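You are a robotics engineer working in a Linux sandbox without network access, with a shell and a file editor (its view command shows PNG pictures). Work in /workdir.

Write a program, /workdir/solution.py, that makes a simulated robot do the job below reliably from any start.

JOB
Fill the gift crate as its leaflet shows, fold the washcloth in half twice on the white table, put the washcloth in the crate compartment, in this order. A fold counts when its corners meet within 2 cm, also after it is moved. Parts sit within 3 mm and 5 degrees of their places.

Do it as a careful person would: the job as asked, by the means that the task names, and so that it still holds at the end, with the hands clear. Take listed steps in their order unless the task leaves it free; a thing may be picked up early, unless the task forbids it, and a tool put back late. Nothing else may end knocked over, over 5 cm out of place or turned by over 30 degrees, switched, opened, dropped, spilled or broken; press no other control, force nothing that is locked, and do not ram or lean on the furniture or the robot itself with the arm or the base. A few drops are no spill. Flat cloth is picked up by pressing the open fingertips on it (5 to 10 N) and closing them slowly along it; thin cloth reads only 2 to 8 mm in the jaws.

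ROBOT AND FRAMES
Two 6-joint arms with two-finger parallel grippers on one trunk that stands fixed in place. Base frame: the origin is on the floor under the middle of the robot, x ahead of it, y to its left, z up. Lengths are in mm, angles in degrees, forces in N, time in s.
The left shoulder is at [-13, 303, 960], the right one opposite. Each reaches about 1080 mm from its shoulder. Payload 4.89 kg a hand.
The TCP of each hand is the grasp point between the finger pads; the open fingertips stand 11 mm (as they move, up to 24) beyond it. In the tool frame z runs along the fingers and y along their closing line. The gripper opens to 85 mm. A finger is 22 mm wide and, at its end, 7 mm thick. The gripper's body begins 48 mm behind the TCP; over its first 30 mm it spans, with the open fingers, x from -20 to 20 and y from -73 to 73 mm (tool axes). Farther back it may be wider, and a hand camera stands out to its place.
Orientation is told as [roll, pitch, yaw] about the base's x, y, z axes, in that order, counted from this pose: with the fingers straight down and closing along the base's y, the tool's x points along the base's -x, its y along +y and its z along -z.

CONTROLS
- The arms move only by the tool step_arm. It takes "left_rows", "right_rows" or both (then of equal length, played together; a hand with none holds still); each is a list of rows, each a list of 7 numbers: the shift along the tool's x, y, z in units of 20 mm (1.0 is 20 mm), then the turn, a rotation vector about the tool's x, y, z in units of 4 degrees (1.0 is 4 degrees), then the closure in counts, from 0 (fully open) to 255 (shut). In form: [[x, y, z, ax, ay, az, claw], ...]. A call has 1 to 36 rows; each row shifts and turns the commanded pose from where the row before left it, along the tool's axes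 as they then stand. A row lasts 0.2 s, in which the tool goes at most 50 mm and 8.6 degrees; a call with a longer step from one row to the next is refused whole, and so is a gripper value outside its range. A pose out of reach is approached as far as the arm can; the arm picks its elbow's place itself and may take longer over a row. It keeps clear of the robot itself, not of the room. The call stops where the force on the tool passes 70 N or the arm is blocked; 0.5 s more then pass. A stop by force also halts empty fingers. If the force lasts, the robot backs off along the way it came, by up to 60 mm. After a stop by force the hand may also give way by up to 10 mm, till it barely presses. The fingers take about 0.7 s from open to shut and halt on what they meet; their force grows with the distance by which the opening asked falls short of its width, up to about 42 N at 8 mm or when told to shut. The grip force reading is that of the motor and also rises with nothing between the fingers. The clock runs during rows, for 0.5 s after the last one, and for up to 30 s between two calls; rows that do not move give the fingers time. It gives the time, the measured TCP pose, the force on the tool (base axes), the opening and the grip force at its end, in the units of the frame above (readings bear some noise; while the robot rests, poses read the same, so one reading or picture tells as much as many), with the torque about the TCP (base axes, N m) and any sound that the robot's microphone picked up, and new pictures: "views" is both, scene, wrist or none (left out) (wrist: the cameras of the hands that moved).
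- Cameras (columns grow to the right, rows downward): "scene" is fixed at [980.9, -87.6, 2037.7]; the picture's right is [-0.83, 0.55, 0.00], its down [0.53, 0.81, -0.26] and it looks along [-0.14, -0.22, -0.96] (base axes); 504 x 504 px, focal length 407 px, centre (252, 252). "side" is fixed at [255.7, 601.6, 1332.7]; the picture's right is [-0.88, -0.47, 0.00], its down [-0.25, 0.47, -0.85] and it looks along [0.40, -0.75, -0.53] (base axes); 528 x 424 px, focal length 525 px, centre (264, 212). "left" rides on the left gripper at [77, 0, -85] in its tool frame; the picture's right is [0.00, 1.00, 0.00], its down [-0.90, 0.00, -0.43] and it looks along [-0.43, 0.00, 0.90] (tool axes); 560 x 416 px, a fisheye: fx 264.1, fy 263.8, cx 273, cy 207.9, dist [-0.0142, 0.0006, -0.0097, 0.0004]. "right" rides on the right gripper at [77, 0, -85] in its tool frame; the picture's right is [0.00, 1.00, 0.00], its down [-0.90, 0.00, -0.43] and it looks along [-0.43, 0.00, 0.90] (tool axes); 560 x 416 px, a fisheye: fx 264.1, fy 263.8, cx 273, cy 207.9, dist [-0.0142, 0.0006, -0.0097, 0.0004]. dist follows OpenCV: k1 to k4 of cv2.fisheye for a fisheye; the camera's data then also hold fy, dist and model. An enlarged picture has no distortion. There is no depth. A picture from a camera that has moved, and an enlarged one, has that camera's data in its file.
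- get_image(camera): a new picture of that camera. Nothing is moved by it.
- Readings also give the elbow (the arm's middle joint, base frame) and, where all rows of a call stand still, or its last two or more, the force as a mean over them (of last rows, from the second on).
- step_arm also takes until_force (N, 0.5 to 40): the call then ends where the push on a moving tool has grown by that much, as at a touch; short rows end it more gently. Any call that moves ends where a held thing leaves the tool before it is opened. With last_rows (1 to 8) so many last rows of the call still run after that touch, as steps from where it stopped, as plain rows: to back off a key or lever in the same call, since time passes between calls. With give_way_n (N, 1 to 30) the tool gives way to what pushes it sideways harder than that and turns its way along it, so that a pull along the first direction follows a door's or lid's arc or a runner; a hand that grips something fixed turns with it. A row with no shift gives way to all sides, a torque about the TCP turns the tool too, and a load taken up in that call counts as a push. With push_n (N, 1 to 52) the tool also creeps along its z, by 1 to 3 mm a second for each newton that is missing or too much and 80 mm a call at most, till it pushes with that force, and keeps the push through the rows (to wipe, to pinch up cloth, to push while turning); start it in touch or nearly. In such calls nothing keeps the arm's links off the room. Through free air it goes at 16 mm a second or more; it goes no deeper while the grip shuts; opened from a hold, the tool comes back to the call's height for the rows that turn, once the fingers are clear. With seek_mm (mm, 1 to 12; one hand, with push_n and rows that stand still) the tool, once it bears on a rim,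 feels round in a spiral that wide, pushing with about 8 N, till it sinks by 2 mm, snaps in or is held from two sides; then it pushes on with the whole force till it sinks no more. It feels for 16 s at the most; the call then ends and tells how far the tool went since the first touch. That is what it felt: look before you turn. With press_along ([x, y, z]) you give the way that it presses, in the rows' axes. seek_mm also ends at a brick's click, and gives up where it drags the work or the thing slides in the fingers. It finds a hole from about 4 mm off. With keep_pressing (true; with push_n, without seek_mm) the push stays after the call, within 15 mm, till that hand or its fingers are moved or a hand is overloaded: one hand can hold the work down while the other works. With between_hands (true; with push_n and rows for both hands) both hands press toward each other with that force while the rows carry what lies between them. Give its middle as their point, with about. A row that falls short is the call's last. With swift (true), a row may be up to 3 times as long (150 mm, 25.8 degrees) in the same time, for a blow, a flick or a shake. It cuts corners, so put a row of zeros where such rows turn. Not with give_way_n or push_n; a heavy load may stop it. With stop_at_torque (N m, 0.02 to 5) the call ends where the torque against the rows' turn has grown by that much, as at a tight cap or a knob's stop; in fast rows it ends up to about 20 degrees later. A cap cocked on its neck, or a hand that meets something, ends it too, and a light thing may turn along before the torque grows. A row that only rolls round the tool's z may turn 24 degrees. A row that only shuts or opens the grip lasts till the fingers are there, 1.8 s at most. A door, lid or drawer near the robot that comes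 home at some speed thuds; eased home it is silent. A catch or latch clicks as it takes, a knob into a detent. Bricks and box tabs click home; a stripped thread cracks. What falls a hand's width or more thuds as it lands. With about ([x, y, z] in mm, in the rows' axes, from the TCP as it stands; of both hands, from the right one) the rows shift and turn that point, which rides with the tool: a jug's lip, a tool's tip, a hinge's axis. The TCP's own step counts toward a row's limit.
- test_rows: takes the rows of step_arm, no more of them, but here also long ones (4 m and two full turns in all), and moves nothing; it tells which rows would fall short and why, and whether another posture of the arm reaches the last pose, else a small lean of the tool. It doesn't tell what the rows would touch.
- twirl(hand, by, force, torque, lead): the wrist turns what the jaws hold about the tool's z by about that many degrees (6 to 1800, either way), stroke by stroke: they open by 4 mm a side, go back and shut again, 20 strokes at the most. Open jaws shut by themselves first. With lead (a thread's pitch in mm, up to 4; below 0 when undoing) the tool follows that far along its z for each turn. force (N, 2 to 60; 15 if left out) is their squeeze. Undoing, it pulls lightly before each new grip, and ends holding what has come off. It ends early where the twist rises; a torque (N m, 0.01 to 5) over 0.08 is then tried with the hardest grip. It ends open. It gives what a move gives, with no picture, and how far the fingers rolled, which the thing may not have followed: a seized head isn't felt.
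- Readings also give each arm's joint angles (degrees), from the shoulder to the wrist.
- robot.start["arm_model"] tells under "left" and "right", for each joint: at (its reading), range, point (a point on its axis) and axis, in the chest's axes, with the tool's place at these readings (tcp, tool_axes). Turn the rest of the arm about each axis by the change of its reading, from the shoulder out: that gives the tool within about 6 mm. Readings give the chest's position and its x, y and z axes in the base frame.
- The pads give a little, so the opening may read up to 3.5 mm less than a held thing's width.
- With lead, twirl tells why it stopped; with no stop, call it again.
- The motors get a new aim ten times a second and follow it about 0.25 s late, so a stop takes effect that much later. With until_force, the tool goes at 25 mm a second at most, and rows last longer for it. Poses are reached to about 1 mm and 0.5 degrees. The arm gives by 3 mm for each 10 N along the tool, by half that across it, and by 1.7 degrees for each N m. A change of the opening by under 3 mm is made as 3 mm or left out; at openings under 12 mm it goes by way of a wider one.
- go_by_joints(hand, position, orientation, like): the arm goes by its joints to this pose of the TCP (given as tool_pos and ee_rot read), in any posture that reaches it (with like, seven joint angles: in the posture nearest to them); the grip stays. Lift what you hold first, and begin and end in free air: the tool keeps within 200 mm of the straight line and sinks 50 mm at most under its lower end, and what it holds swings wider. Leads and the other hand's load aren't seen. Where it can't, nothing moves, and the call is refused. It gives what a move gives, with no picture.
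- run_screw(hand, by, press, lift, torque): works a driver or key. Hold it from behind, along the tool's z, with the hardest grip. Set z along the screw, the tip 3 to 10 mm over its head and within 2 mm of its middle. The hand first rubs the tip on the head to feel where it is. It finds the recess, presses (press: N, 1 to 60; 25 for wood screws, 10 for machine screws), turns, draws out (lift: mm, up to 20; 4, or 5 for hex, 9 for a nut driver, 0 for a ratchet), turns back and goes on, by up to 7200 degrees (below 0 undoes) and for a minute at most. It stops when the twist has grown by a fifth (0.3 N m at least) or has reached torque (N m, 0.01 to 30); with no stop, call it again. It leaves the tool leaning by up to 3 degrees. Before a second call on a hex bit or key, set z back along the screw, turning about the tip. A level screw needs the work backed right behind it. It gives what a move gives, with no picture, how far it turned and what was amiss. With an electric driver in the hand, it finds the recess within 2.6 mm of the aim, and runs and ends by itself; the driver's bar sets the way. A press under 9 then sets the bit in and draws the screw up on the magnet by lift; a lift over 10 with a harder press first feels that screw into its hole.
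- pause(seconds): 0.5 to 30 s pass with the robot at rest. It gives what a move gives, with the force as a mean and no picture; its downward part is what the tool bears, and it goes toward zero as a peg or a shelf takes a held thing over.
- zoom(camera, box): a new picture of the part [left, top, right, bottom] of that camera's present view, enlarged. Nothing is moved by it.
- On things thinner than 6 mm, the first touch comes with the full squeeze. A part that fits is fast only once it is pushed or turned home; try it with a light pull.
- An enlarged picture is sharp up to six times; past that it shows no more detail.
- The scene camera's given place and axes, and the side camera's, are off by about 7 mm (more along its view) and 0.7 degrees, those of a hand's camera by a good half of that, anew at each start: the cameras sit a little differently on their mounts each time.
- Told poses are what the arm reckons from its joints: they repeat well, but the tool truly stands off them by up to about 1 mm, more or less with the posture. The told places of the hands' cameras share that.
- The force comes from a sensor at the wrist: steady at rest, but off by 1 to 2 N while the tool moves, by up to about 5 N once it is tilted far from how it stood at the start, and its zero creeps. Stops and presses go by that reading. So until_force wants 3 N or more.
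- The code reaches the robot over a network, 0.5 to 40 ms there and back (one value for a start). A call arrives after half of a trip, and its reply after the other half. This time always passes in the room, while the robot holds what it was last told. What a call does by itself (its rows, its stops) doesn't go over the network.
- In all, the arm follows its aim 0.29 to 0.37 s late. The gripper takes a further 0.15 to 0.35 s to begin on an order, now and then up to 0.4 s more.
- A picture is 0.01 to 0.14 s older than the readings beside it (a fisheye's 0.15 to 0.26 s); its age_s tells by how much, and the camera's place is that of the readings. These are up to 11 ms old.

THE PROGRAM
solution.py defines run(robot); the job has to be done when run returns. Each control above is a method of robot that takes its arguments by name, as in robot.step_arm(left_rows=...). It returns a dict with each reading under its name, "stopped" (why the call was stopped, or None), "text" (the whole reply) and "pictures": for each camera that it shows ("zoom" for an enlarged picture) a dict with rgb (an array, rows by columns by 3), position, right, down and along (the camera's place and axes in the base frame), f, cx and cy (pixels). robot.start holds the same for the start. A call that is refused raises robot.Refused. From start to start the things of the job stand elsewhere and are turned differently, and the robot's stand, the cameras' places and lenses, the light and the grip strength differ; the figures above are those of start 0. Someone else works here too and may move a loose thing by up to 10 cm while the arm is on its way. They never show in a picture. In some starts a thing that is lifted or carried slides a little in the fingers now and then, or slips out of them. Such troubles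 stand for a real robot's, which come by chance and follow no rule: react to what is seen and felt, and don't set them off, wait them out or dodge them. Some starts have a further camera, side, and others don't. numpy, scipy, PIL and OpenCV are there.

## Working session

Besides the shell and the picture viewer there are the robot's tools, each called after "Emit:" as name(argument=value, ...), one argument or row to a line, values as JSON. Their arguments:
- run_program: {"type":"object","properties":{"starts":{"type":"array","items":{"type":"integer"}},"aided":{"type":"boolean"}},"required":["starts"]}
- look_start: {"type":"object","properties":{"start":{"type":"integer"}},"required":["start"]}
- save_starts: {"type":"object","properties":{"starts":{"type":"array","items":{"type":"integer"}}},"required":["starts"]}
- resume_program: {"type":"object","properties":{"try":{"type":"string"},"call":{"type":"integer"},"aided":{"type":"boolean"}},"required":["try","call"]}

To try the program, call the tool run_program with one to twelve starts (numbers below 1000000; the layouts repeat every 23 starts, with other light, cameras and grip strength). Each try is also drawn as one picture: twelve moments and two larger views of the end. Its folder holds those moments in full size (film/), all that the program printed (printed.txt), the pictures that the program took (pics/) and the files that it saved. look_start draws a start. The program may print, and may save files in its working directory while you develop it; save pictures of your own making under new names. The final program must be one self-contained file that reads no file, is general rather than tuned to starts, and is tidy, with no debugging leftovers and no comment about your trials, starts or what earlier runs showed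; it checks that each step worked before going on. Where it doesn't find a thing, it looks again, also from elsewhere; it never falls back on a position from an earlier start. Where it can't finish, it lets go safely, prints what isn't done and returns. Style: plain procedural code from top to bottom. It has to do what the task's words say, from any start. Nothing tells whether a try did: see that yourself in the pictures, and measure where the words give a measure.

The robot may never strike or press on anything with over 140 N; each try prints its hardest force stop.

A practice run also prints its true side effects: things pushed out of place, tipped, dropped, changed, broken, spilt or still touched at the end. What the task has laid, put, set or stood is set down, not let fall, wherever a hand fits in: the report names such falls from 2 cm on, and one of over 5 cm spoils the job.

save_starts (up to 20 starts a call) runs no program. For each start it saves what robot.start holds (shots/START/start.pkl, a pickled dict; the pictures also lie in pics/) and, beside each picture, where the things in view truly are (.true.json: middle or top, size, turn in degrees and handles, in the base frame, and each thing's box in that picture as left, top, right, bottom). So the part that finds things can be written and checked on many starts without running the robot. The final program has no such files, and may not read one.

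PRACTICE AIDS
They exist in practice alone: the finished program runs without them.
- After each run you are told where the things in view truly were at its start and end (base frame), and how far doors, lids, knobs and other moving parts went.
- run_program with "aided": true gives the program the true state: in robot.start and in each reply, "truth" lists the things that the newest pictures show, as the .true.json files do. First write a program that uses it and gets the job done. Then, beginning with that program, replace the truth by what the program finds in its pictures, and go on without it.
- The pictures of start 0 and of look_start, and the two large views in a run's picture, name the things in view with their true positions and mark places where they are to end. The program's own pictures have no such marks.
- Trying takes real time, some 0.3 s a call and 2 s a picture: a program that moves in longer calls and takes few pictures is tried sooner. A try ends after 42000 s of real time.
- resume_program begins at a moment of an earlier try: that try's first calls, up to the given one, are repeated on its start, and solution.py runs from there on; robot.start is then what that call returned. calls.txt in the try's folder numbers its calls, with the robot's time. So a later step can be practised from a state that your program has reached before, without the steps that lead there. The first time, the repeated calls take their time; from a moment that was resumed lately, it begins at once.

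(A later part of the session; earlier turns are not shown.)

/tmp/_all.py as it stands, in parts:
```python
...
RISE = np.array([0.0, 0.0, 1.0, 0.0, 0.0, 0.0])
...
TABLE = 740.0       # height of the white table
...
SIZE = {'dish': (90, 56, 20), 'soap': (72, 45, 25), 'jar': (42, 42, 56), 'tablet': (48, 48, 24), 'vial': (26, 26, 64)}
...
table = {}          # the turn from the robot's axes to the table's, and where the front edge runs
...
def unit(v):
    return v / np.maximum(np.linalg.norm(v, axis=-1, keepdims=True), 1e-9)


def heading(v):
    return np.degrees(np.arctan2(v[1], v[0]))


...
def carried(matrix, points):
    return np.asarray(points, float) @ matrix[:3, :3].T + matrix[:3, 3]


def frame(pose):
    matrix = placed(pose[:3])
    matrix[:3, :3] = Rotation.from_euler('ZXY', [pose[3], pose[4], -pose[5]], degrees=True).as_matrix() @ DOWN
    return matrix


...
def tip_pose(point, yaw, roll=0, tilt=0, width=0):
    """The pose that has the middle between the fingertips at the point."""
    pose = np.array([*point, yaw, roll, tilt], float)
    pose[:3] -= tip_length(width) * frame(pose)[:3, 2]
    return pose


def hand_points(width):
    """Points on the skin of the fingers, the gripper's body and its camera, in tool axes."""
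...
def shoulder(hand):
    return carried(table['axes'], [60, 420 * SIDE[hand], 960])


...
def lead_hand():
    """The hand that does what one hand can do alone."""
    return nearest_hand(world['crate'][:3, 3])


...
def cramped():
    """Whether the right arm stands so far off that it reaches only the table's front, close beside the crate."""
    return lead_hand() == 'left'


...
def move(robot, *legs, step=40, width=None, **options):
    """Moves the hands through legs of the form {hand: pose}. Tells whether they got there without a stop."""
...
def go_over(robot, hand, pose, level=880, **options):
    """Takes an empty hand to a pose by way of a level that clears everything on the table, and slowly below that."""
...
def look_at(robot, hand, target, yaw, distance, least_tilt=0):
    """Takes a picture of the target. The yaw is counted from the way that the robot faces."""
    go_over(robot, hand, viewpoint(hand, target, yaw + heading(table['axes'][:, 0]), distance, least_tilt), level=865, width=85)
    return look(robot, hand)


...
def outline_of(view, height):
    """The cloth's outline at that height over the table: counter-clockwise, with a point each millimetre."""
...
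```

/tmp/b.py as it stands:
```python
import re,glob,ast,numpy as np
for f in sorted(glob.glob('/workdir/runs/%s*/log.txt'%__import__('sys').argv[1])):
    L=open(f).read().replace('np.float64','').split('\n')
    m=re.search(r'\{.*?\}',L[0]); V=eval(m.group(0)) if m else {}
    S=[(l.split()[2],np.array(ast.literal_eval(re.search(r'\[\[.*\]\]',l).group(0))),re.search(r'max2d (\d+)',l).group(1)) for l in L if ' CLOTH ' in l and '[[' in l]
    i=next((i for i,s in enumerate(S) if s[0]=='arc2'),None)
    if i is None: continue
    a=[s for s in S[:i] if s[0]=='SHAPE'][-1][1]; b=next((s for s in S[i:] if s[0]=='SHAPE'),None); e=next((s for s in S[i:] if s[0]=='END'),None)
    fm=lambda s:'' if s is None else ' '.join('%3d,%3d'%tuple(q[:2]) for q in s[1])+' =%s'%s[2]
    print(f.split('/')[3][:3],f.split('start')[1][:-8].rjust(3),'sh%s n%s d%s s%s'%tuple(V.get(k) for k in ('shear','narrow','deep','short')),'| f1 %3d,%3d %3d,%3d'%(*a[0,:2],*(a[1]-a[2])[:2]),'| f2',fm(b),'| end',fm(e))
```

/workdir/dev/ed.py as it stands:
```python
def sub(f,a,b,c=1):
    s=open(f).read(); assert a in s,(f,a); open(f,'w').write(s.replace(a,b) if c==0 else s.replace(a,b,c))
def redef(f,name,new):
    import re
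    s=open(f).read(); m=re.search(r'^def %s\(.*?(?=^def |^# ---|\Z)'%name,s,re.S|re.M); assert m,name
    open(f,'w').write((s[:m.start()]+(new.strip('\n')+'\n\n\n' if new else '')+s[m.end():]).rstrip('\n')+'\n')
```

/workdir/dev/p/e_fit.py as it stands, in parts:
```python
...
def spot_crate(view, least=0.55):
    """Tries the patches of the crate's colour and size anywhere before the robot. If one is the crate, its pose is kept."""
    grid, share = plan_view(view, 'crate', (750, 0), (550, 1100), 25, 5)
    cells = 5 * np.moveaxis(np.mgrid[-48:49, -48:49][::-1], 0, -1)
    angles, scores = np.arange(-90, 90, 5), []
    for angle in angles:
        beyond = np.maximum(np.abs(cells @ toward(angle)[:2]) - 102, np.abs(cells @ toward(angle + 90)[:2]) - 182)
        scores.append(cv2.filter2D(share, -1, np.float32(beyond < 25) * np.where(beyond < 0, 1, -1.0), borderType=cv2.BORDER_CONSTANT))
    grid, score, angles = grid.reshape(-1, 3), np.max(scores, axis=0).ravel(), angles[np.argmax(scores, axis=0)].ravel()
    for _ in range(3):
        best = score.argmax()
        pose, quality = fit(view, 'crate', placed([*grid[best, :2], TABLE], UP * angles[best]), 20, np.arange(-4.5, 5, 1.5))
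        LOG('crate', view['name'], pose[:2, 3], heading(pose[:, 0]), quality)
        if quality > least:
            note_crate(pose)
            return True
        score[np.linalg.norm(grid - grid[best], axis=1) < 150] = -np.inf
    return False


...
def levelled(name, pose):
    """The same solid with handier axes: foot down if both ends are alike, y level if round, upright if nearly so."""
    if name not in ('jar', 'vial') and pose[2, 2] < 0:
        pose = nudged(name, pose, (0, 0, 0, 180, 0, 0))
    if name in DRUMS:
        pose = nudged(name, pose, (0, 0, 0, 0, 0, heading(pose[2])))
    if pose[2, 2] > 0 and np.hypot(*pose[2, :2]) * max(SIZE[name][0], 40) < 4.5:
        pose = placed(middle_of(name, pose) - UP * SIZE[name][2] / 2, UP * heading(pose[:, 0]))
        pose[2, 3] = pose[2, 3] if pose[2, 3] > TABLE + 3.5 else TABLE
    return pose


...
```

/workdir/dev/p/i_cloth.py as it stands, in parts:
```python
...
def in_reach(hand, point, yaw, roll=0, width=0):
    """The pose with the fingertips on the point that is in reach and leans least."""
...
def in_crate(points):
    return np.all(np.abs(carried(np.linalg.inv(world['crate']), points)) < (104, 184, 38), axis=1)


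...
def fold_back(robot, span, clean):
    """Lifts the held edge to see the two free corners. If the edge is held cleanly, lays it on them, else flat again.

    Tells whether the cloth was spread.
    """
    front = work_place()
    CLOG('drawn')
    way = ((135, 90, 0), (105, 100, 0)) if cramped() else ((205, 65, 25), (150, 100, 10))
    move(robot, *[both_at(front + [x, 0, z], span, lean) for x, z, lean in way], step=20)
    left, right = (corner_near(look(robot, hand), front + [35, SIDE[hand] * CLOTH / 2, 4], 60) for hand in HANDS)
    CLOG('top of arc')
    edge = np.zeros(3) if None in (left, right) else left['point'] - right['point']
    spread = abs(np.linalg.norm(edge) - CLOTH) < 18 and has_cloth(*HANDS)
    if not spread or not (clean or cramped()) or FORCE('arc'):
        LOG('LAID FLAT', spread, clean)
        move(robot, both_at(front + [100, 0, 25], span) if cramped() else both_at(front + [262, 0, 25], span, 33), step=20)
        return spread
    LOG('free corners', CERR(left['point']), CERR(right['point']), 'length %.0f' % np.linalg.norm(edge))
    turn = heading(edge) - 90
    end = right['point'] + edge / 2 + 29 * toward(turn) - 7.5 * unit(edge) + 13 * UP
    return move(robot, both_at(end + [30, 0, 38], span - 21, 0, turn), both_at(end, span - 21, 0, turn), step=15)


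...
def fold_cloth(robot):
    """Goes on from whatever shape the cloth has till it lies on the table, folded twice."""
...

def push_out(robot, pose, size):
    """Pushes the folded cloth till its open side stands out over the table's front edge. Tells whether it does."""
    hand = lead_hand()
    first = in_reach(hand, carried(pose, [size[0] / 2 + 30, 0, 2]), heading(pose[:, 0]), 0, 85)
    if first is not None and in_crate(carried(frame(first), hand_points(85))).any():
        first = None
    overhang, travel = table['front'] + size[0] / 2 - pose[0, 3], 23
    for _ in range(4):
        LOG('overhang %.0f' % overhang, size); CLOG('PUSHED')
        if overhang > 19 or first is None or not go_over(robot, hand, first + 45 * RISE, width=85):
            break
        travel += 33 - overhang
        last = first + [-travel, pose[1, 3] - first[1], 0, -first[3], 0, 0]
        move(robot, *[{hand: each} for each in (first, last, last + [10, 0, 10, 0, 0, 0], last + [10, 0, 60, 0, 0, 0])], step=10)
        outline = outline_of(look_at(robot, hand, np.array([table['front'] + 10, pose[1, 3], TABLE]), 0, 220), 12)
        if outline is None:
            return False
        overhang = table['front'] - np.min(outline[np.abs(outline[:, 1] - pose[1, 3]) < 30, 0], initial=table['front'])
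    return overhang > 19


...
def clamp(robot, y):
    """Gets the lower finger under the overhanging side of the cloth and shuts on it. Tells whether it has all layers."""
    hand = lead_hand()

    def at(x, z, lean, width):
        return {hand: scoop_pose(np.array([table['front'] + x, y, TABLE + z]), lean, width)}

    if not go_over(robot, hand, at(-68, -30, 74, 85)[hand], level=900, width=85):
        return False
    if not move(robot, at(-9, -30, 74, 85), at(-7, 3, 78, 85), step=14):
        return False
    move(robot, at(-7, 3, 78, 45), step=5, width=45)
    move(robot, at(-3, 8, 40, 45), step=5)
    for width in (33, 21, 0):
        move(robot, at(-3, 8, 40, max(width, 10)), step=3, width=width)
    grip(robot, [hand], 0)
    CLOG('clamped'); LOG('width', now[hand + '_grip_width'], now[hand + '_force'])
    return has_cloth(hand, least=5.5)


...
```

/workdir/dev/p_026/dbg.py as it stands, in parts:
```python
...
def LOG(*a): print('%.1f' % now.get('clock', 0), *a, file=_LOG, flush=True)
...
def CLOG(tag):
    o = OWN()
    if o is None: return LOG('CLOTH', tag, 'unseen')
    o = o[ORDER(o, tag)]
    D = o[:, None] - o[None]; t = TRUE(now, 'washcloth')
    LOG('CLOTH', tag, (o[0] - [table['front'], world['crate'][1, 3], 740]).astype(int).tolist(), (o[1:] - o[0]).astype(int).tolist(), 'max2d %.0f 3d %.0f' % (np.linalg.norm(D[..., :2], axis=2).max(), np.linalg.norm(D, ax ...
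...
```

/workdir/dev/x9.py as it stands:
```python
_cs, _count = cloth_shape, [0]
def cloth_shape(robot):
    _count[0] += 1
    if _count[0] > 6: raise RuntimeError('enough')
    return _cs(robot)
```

```bash
cd /workdir/dev; python3 /tmp/b.py '02[2-7]' | cut -c1-170; for k in 68 91; do grep -E "CLOTH|span|LAID|free corners|seen|oblong|pinched|overhang" ../runs/027_start$k/log.txt | cut -c1-190; done
```

```text
024  38 shNone nNone dNone sNone | f1   1,  3   1,-10 | f2  -2,  1   0, -6   0,  8 =14 | end   4, -4   4,-11  -3,  6 =18
024  44 shNone nNone dNone sNone | f1   7,  0   3, -6 | f2   1, -4  -3, -1   0,  2 =6 | end   2, -8   0, -7   0,  0 =8
024  45 shNone nNone dNone sNone | f1   2,  4   5,-10 | f2   0,  3   2, -8   0,  7 =15 | end  -3,  3  -1, -8 -14, 10 =22
026 157 shNone nNone dNone sNone | f1   4,  0  13,-16 | f2   3, -4  16,  6   3, 46 =51 | end 
027 180 shNone nNone dNone sNone | f1   1,  2  -1,-21 | f2  -2,  0   0,  0   5,  4 =9 | end 
027 203 shNone nNone dNone sNone | f1   9, -3   1, -6 | f2   9, -3   3, -7   6,  6 =14 | end 
027 226 shNone nNone dNone sNone | f1   9, -2  -2,-20 | f2   5, -8   0, -4   4, -1 =10 | end 
027 249 shNone nNone dNone sNone | f1   3, -6  -4,-17 | f2   2, -7  -4, -2   6, -2 =11 | end 
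027  36 shNone nNone dNone sNone | f1   2,  4   4,-15 | f2  -1,  0   1, -1   2,  3 =5 | end   0, -3   4, -4   1,  3 =8
027  40 shNone nNone dNone sNone | f1   2,  3   1,-16 | f2   0, -1  -1,  0   0,  2 =3 | end  -1, -3   3, -5   0,  0 =6
027  43 shNone nNone dNone sNone | f1   2,  3   4,-11 | f2  -2,  1   2,  0   1, 10 =10 | end   0, -3   3, -4  -2, 10 =15
027  68 shNone nNone dNone sNone | f1   2,  2  10,-11 | f2  -1,  1   3, -8  -1,  8 =17 | end  -5,  0  -5, -7 -17, 13 =23
027  80 shNone nNone dNone sNone | f1   6, -1   5,-13 | f2   2, -1   0, -6   1,  1 =7 | end  -1, -4   0, -8  -6,  3 =13
027  91 shNone nNone dNone sNone | f1   4,  6   5,-15 | f2   1,  5   6, -3   1,  8 =12 | end   8, -1  13, -8   3,  7 =19
318.3 oblong [184.2 237.4] 0.66
318.3 CLOTH SHAPE [307, 440, 3] [[0, -119, 0], [-181, 53, 0], [9, 110, 1]] max2d 250 3d 250 open 0.39 top 50.0
330.5 pinched right [767.4 222.9   5.8] tilt 20.0 yaw 37 4.8 
336.7 CLOTH pulled [320, 433, 3] [[-73, -113, 0], [-260, 26, 15], [-23, 134, 1]] max2d 261 3d 262 open 0.55 top 62.0
352.4 pinched left [903.3 280.2   3.5] tilt 0.0 yaw -165 4.5 
359.0 span 247 [0.5, -2.1, 0.4] [0.1, 0.8, -0.4]
364.1 CLOTH drawn [37, 495, 5] [[16, -275, -1], [222, -270, 23], [225, 8, 18]] max2d 353 3d 353 open 0.84 top 41.0
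366.4 CLOTH top of arc [54, 219, 4] [[94, 7, 99], [94, 285, 94], [-17, 275, 1]] max2d 300 3d 315 open 0.55 top 116.0
366.4 LAID FLAT True False
382.2 oblong [258.2 289.3] 0.88
382.2 CLOTH SHAPE [54, 219, 4] [[215, 7, 14], [197, 284, 10], [-16, 275, 1]] max2d 355 3d 355 open 0.89 top 26.0
397.4 pinched right [690.3 -28.6   3.2] tilt 0.0 yaw 97 4.8 
411.0 pinched left [675.4 209.7   3.2] tilt 0.0 yaw -89 4.5 
416.3 span 247 [0.7, -3.2, 0.7] [-0.3, 2.1, -0.6]
421.4 CLOTH drawn [259, 224, 26] [[-231, 8, -23], [-222, 287, -23], [0, 280, -4]] max2d 364 3d 364 open 0.88 top 39.0
423.7 CLOTH top of arc [27, 233, 3] [[120, -7, 97], [119, 272, 96], [8, 279, 0]] max2d 308 3d 323 open 0.57 top 116.0
423.7 free corners c3 [ 1.9 -2.1  1. ] c2 [-0.9  2.4  1. ] length 275
441.5 oblong [138.2 283.2] 0.96
441.5 CLOTH SHAPE [24, 234, 3] [[2, 2, 6], [21, 267, 7], [11, 278, 0]] max2d 278 3d 278 open 0.53 top 23.0
456.9 pinched left [715.4 204.7   6. ] tilt 0.0 yaw -3 8.1 
461.3 CLOTH arc2 [24, 231, 3] [[2, 2, 6], [21, 111, 114], [24, 125, 93]] max2d 127 3d 161 open 0.28 top 117.0
461.3 seen [ 2.  -1.4  0. ] c2 [-1.9 -2.9 -3. ]
477.7 oblong [146.8 150.5] 0.91
477.7 CLOTH SHAPE [27, 227, 3] [[-1, 1, 6], [3, -8, 13], [-1, 8, 22]] max2d 17 3d 23 open 0.27 top 33.0
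477.7 overhang -22 [146.8 150.5]
477.7 CLOTH PUSHED [27, 227, 3] [[-1, 1, 6], [3, -8, 13], [-1, 8, 22]] max2d 17 3d 23 open 0.27 top 33.0
488.6 overhang 28 [146.8 150.5]
488.6 CLOTH PUSHED [-16, 225, -11] [[-5, 1, 8], [-5, -8, 25], [-10, 9, 33]] max2d 18 3d 36 open 0.28 top 32.0
508.8 CLOTH clamped [-29, 230, 14] [[1, -1, 7], [6, -9, 16], [10, 7, 34]] max2d 17 3d 36 open 0.26 top 48.0
520.3 CLOTH laid [188, 17, 30] [[6, -5, 12], [12, -15, 21], [14, 4, 39]] max2d 19 3d 42 open 0.25 top 69.0
529.8 CLOTH END [197, 7, 9] [[-5, 0, 5], [-5, -7, 17], [-17, 13, 24]] max2d 23 3d 32 open 0.27 top 46.0
529.8 oblong [150. 146.] 0.93
296.3 oblong [182.4 238.3] 0.66
296.3 CLOTH SHAPE [308, 441, 3] [[-2, -120, 0], [-180, 55, 0], [10, 109, 1]] max2d 250 3d 250 open 0.39 top 50.0
309.5 pinched right [771.2 214.2   5.6] tilt 20.0 yaw 37 4.4 
315.5 CLOTH pulled [321, 434, 3] [[-75, -109, 0], [-259, 27, 16], [-24, 136, 1]] max2d 261 3d 262 open 0.56 top 62.0
328.6 pinched left [907.2 275.5   3.1] tilt 0.0 yaw -164 4.4 
335.2 span 247 [-0.4, -0.6, 0.5] [-0.6, -0.1, 1.1]
340.3 CLOTH drawn [28, 486, 4] [[25, -275, 0], [230, -259, 23], [232, 11, 20]] max2d 354 3d 354 open 0.86 top 40.0
342.6 CLOTH top of arc [54, 210, 4] [[93, 16, 98], [94, 286, 96], [-27, 274, 0]] max2d 301 3d 316 open 0.56 top 116.0
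342.6 LAID FLAT True False
358.1 oblong [260.6 291.3] 0.85
358.1 CLOTH SHAPE [54, 210, 4] [[212, 15, 16], [192, 287, 12], [-25, 275, 0]] max2d 352 3d 353 open 0.88 top 28.0
373.3 pinched right [690.8 -49.1   3. ] tilt 0.0 yaw 99 4.4 
384.8 pinched left [668.3 194.4   3. ] tilt 0.0 yaw -88 4.4 
390.1 span 247 [-0.1, -0.5, 0.6] [0.4, 0.2, 0.3]
395.4 CLOTH drawn [258, 227, 25] [[-229, -1, -22], [-229, 275, -22], [1, 275, 1]] max2d 360 3d 360 open 0.91 top 39.0
397.9 CLOTH top of arc [29, 226, 3] [[119, 3, 99], [117, 276, 98], [0, 276, 0]] max2d 300 3d 316 open 0.6 top 117.0
397.9 free corners c3 [1.8 0.6 1. ] c2 [-0.5 -1.2  1. ] length 278
416.7 oblong [141.1 281.4] 0.95
416.7 CLOTH SHAPE [24, 226, 3] [[4, 6, 7], [9, 262, 6], [4, 277, 0]] max2d 277 3d 277 open 0.53 top 18.0
433.6 pinched left [709.6 186.3   4.5] tilt 0.0 yaw -1 7.0 
437.9 CLOTH arc2 [24, 229, 3] [[4, 6, 7], [4, 88, 113], [25, 123, 83]] max2d 126 3d 151 open 0.27 top 122.0
437.9 seen [1.7 5.2 0. ] c2 [-0.5 -1.6 -3. ]
453.6 oblong [151. 146.] 0.94
453.6 CLOTH SHAPE [23, 228, 3] [[1, 5, 6], [6, -3, 13], [1, 8, 21]] max2d 12 3d 22 open 0.27 top 38.0
453.6 overhang -25 [151. 146.]
453.6 CLOTH PUSHED [23, 228, 3] [[1, 5, 6], [6, -3, 13], [1, 8, 21]] max2d 12 3d 22 open 0.27 top 38.0
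464.9 overhang 22 [151. 146.]
464.9 CLOTH PUSHED [-16, 228, -10] [[-3, 6, 12], [-1, -2, 25], [-4, 8, 34]] max2d 12 3d 35 open 0.27 top 36.0
483.7 CLOTH clamped [-26, 233, 14] [[4, 2, 8], [9, -8, 13], [6, 7, 30]] max2d 15 3d 31 open 0.24 top 44.0
495.1 CLOTH laid [188, 22, 32] [[9, -3, 12], [14, -12, 16], [11, 3, 31]] max2d 19 3d 33 open 0.24 top 63.0
504.6 CLOTH END [180, 18, 9] [[8, -1, 6], [13, -8, 13], [3, 7, 21]] max2d 19 3d 22 open 0.26 top 48.0
504.6 oblong [153.4 140.9] 0.93
```

```bash
cd /workdir/runs; for d in 027_start68 027_start91 024_start45 021_start22; do echo == $d; grep -E " corner (l|r)|LAID" $d/log.txt | cut -c1-190; done; grep -l "LAID FLAT" 0[12]*/log.txt; grep -h -B1 "CLOTH END" -A1 02[2-7]*/log.txt | grep -E "END|oblong" | cut -c1-130
```

```text
== 027_start68
322.5 corner right c2 [-2.2 -0.9  1. ] merit -2.4 moved 1
341.8 corner left c3 [-0.6 -2.7  0. ] merit -0.9 moved 2
366.4 LAID FLAT True False
388.3 corner right c1 [0.3 0.7 0. ] merit -1.1 moved 1
400.9 corner left c0 [ 1.3 -3.1 -1. ] merit -1.0 moved 4
== 027_start91
300.5 corner right c2 [-0.5 -2.8  1. ] merit -2.4 moved 1
320.3 corner left c3 [3.1 0.  0. ] merit -1.2 moved 4
342.6 LAID FLAT True False
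364.3 corner right c1 [ 0.5 -1.6  0. ] merit -1.1 moved 2
376.8 corner left c0 [1.7 0.1 0. ] merit -1.0 moved 2
== 024_start45
294.3 corner right c2 [-1.3 -2.5  1. ] merit -2.2 moved 1
314.7 corner left c3 [ 1.2 -0.2  0. ] merit -1.1 moved 2
338.2 LAID FLAT True False
359.3 corner right c1 [-0.1 -0.8  0. ] merit -1.1 moved 3
372.5 corner left c0 [ 0.6 -0.   0. ] merit -0.8 moved 2
== 021_start22
020_start115/log.txt
020_start117/log.txt
020_start120/log.txt
020_start121/log.txt
020_start122/log.txt
020_start126/log.txt
024_start42/log.txt
024_start45/log.txt
025_start157/log.txt
026_start157/log.txt
027_start68/log.txt
027_start80/log.txt
027_start91/log.txt
599.0 CLOTH END [186, 10, 9] [[4, -4, 5], [4, -11, 14], [-3, 6, 22]] max2d 18 3d 23 open 0.28 top 39.0
599.0 oblong [149.  145.1] 0.93
460.2 CLOTH END [190, 10, 9] [[2, -8, 6], [0, -7, 14], [0, 0, 22]] max2d 8 3d 22 open 0.26 top 40.0
460.2 oblong [144.5 137.5] 0.96
499.7 CLOTH END [197, 8, 9] [[-3, 3, 5], [-1, -8, 17], [-14, 10, 22]] max2d 22 3d 28 open 0.27 top 40.0
499.7 oblong [149. 146.] 0.93
716.6 CLOTH END [190, 10, 9] [[0, -3, 6], [4, -4, 15], [1, 3, 22]] max2d 8 3d 22 open 0.27 top 43.0
716.6 oblong [145. 136.] 0.97
683.4 CLOTH END [187, 9, 9] [[-1, -3, 6], [3, -5, 14], [0, 0, 22]] max2d 6 3d 22 open 0.26 top 42.0
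683.4 oblong [147.1 138.4] 0.95
539.5 CLOTH END [190, 11, 9] [[0, -3, 6], [3, -4, 19], [-2, 10, 23]] max2d 15 3d 25 open 0.27 top 36.0
539.5 oblong [148.  140.9] 0.94
529.8 CLOTH END [197, 7, 9] [[-5, 0, 5], [-5, -7, 17], [-17, 13, 24]] max2d 23 3d 32 open 0.27 top 46.0
529.8 oblong [150. 146.] 0.93
494.9 CLOTH END [192, 14, 9] [[-1, -4, 6], [0, -8, 13], [-6, 3, 24]] max2d 13 3d 25 open 0.26 top 42.0
494.9 oblong [147.5 142.2] 0.96
504.6 CLOTH END [180, 18, 9] [[8, -1, 6], [13, -8, 13], [3, 7, 21]] max2d 19 3d 22 open 0.26 top 48.0
504.6 oblong [153.4 140.9] 0.93grep: 021_start22/log.txt: No such file or directory
```

```bash
cd /workdir/runs; cat > /tmp/s.py <<'E'
import re,glob,sys
rows=[]
for f in sorted(glob.glob('/workdir/runs/%s*/log.txt'%sys.argv[1])):
    L=open(f).read().replace('np.float64','').split('\n')
    cur=None
    for i,l in enumerate(L):
        if 'CLOTH SHAPE' in l and 'max2d' in l and 'oblong' in L[i-1]:
            m=int(re.search(r'max2d (\d+)',l).group(1)); s=[float(x) for x in re.findall(r'[\d.]+',L[i-1].split('oblong')[1])]
            if m<40 and cur is None: cur=[f.split('/')[3],m,s]
        if 'CLOTH END' in l and cur and 'max2d' in l:
            m=int(re.search(r'max2d (\d+)',l).group(1)); s=[float(x) for x in re.findall(r'[\d.]+',L[i+1].split('oblong')[1])] if 'oblong' in L[i+1] else [0,0,0]
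            rows.append(cur+[m,s]); cur=None
    if cur: rows.append(cur+[-1,[0,0,0]])
for r in sorted(rows,key=lambda r:r[2][0]+r[2][1]):
    print('%-14s f2 %2d  %5.1f %5.1f sum %3.0f fill %.2f | end %2d %5.1f %5.1f sum %3.0f fill %.2f'%(r[0],r[1],*r[2][:2],sum(r[2][:2]),r[2][2],r[3],*r[4][:2],sum(r[4][:2]),r[4][2]))
E
python3 /tmp/s.py '02[0-7]'
```

```text
020_start124   f2  7  145.0 139.0 sum 284 fill 0.96 | end 32 159.5 142.9 sum 302 fill 0.90
027_start180   f2  9  143.0 141.4 sum 284 fill 0.94 | end -1   0.0   0.0 sum   0 fill 0.00
020_start125   f2  9  144.8 141.6 sum 286 fill 0.96 | end 31 150.9 144.1 sum 295 fill 0.94
024_start44    f2  6  145.0 142.5 sum 288 fill 0.95 | end  8 144.5 137.5 sum 282 fill 0.96
027_start249   f2 11  145.0 144.2 sum 289 fill 0.94 | end -1   0.0   0.0 sum   0 fill 0.00
020_start116   f2  4  145.3 144.1 sum 289 fill 0.95 | end 19 146.9 141.3 sum 288 fill 0.95
027_start36    f2  5  148.9 141.0 sum 290 fill 0.95 | end  8 145.0 136.0 sum 281 fill 0.97
027_start40    f2  3  144.8 145.8 sum 291 fill 0.94 | end  6 147.1 138.4 sum 286 fill 0.95
027_start226   f2 10  145.2 146.0 sum 291 fill 0.94 | end -1   0.0   0.0 sum   0 fill 0.00
027_start43    f2 10  148.0 145.0 sum 293 fill 0.93 | end 15 148.0 140.9 sum 289 fill 0.94
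020_start120   f2 10  148.4 144.9 sum 293 fill 0.94 | end 57 175.7 143.1 sum 319 fill 0.85
020_start121   f2 11  147.8 145.9 sum 294 fill 0.93 | end 30 152.5 146.2 sum 299 fill 0.92
020_start119   f2  8  144.4 150.2 sum 295 fill 0.93 | end 33 164.3 152.7 sum 317 fill 0.86
020_start117   f2  9  148.4 148.0 sum 296 fill 0.92 | end 25 161.9 144.9 sum 307 fill 0.88
020_start123   f2 10  147.2 149.5 sum 297 fill 0.91 | end 22 149.6 148.1 sum 298 fill 0.92
024_start38    f2 14  147.0 149.7 sum 297 fill 0.92 | end 18 149.0 145.1 sum 294 fill 0.93
020_start122   f2 16  149.0 148.0 sum 297 fill 0.92 | end 30 149.1 149.3 sum 298 fill 0.91
027_start91    f2 12  151.0 146.0 sum 297 fill 0.94 | end 19 153.4 140.9 sum 294 fill 0.93
027_start80    f2  7  150.4 146.8 sum 297 fill 0.94 | end 13 147.5 142.2 sum 290 fill 0.96
027_start68    f2 17  146.8 150.5 sum 297 fill 0.91 | end 23 150.0 146.0 sum 296 fill 0.93
027_start203   f2 14  145.9 152.8 sum 299 fill 0.90 | end -1   0.0   0.0 sum   0 fill 0.00
024_start45    f2 15  146.4 152.4 sum 299 fill 0.93 | end 22 149.0 146.0 sum 295 fill 0.93
020_start118   f2 10  154.1 146.0 sum 300 fill 0.91 | end 62 186.1 145.7 sum 332 fill 0.82
020_start115   f2 22  147.0 153.6 sum 301 fill 0.90 | end 56 174.8 150.4 sum 325 fill 0.85
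020_start126   f2 16  152.2 149.2 sum 301 fill 0.90 | end 50 163.7 149.6 sum 313 fill 0.85
```

```bash
cd /workdir/runs; for d in 024_start38 024_start44 024_start45 027_start36 027_start40 027_start43 027_start80; do echo == $d; grep -E "CLOTH (PUSHED|clamped|laid|END)|overhang" $d/log.txt | cut -d' ' -f2- | sed 's/CLOTH //; s/3d.*//' | cut -c1-120; done
```

```text
== 024_start38
overhang -33 [147.  149.7]
PUSHED [35, 229, 3] [[-2, 1, 6], [0, -6, 13], [0, 8, 23]] max2d 14 
overhang 28 [147.  149.7]
PUSHED [-19, 228, -7] [[-4, 1, 5], [-4, -7, 19], [-5, 8, 31]] max2d 15 
clamped [-22, 230, 13] [[0, -3, 10], [8, -10, 24], [14, 7, 35]] max2d 18 
laid [191, 13, 31] [[6, -5, 12], [12, -12, 25], [18, 7, 38]] max2d 20 
END [186, 10, 9] [[4, -4, 5], [4, -11, 14], [-3, 6, 22]] max2d 18 
== 024_start44
overhang -44 [145.  142.5]
PUSHED [48, 220, 3] [[1, -4, 6], [-3, -1, 13], [0, 2, 21]] max2d 6 
overhang 30 [145.  142.5]
PUSHED [-23, 222, -8] [[-1, -4, 5], [-6, -2, 19], [-4, 2, 30]] max2d 7 
clamped [-26, 225, 15] [[0, -6, 5], [11, -5, 28], [23, 4, 38]] max2d 25 
laid [194, 15, 35] [[6, -11, 10], [16, -7, 30], [27, 3, 40]] max2d 27 
END [190, 10, 9] [[2, -8, 6], [0, -7, 14], [0, 0, 22]] max2d 8 
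== 024_start45
overhang -30 [146.4 152.4]
PUSHED [30, 223, 3] [[0, 3, 6], [2, -8, 15], [0, 7, 24]] max2d 15 
overhang 27 [146.4 152.4]
PUSHED [-18, 220, -10] [[-5, 4, 9], [-5, -7, 26], [-8, 7, 36]] max2d 14 
clamped [-26, 223, 15] [[5, 2, 11], [13, -10, 22], [11, 8, 35]] max2d 18 
laid [195, 13, 34] [[7, -1, 13], [17, -12, 25], [13, 7, 39]] max2d 21 
END [197, 8, 9] [[-3, 3, 5], [-1, -8, 17], [-14, 10, 22]] max2d 22 
== 027_start36
overhang -33 [148.9 141. ]
PUSHED [33, 237, 3] [[-1, 0, 6], [1, -1, 14], [2, 3, 25]] max2d 5 
overhang 26 [148.9 141. ]
PUSHED [-23, 236, -4] [[-1, 0, 6], [0, -1, 20], [0, 3, 31]] max2d 4 
clamped [-27, 239, 15] [[2, -4, 7], [11, -5, 21], [24, 3, 38]] max2d 24 
laid [196, 14, 34] [[1, -5, 10], [11, -7, 22], [25, 3, 40]] max2d 26 
END [190, 10, 9] [[0, -3, 6], [4, -4, 15], [1, 3, 22]] max2d 8 
== 027_start40
overhang -41 [144.8 145.8]
PUSHED [43, 220, 3] [[0, -1, 6], [-1, 0, 13], [0, 2, 23]] max2d 3 
overhang 30 [144.8 145.8]
PUSHED [-23, 219, -8] [[-2, 0, 6], [-6, 0, 20], [-5, 3, 30]] max2d 6 
clamped [-27, 222, 18] [[0, -2, 6], [6, -4, 17], [23, 3, 35]] max2d 24 
laid [192, 13, 35] [[0, -3, 7], [8, -7, 20], [25, 1, 38]] max2d 25 
END [187, 9, 9] [[-1, -3, 6], [3, -5, 14], [0, 0, 22]] max2d 6 
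== 027_start43
overhang -33 [148. 145.]
PUSHED [33, 229, 3] [[-2, 1, 6], [2, 0, 20], [1, 10, 25]] max2d 10 
overhang 26 [148. 145.]
PUSHED [-22, 230, -5] [[-2, 1, 6], [0, 0, 26], [-1, 10, 31]] max2d 10 
clamped [-25, 235, 12] [[2, -4, 13], [10, -5, 24], [16, 8, 34]] max2d 18 
laid [195, 15, 31] [[3, -5, 12], [11, -6, 23], [16, 8, 35]] max2d 19 
END [190, 11, 9] [[0, -3, 6], [3, -4, 19], [-2, 10, 23]] max2d 15 
== 027_start80
overhang -24 [150.4 146.8]
PUSHED [25, 234, 3] [[2, -1, 6], [0, -6, 14], [1, 1, 25]] max2d 7 
overhang 24 [150.4 146.8]
PUSHED [-17, 232, -4] [[0, 0, 9], [-2, -5, 21], [-1, 2, 32]] max2d 7 
clamped [-25, 237, 11] [[1, -2, 6], [6, -10, 17], [15, 1, 37]] max2d 15 
laid [194, 19, 30] [[2, -4, 8], [9, -13, 19], [18, 0, 40]] max2d 18 
END [192, 14, 9] [[-1, -4, 6], [0, -8, 13], [-6, 3, 24]] max2d 13 
```

```bash
cd /workdir/dev; cp -r p p_027; cd p; cat > /tmp/e.py <<'E'
import sys; sys.path.insert(0,'/workdir/dev')
from ed import *
sub('e_fit.py',"np.hypot(*pose[2, :2]) * max(SIZE[name][0], 40) < 4.5","np.hypot(*pose[2, :2] * np.maximum(SIZE[name][:2], 40)) < 4.5")
f='i_cloth.py'
sub(f,"- 7.5 * unit(edge)","- 9 * unit(edge)")
sub(f,"span - 21","span - 22",0)
redef(f,'push_out','''
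def shove(robot, first, last, width):
    """Slides the open fingers over the table from one pose to the other, and lifts them off backward."""
    hand = lead_hand()
    back = last + [*10 * unit(first[:3] - last[:3]), 0, 0, 0]
    way = [{hand: pose} for pose in (first, last, back + 10 * RISE, back + 60 * RISE)]
    return go_over(robot, hand, first + 45 * RISE, width=width) and move(robot, *way, step=10)


def push_out(robot, pose, size):
    """Pushes the folded cloth till its open side stands out over the table's front edge. Tells whether it does."""
    hand = lead_hand()
    first = in_reach(hand, carried(pose, [size[0] / 2 + 30, 0, 2]), heading(pose[:, 0]), 0, 85)
    overhang, travel = table['front'] + size[0] / 2 - pose[0, 3], 23
    if first is None or in_crate(carried(frame(first), hand_points(85))).any():
        return overhang > 12
    for _ in range(4):
        LOG('overhang %.0f' % overhang, size); CLOG('PUSHED')
        if overhang > 23:
            break
        travel += 36 - overhang
        shove(robot, first, first + [-travel, pose[1, 3] - first[1], 0, -first[3], 0, 0], 85)
        outline = outline_of(look_at(robot, hand, np.array([table['front'] + 10, pose[1, 3], TABLE]), 0, 220), 12)
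        if outline is None:
            return False
        overhang = table['front'] - np.min(outline[np.abs(outline[:, 1] - pose[1, 3]) < 30, 0], initial=table['front'])
    return overhang > 19


def push_aside(robot, pose, size):
    """Pushes the overhanging cloth along the edge if it lies too near the arm's shoulder to be clamped. Tells whether it did."""
    excess = pose[1, 3] - (shoulder('left')[1] - 350)
    if not cramped() or excess < 0:
        return False
    first = tip_pose([table['front'] + 56, pose[1, 3] + size[1] / 2 + 30, TABLE + 2], -90, 0, 0, 70)
    shove(robot, first, first - [0, excess + 45, 0, 0, 0, 0], 70)
    return True
''')
sub(f,"""    if not go_over(robot, hand, at(-68, -30, 74, 85)[hand], level=900, width=85):
""","""    go_over(robot, hand, np.array([table['front'] + 70, y, 930, 90, 0, 0]), width=85)
    if not go_over(robot, hand, at(-68, -30, 74, 85)[hand], level=900):
""")
sub(f,"""    for _ in range(3):
        pose, size = fold_cloth(robot)
        if not push_out(robot, pose, size):
""","""    for _ in range(5):
        pose, size = fold_cloth(robot)
        if not push_out(robot, pose, size) or push_aside(robot, pose, size):
""")
E
python3 /tmp/e.py; cd ..; sed -i 's/> 6:/> 8:/' x9.py; ./mk.sh x9.py
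```

```text
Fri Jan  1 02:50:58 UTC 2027
```

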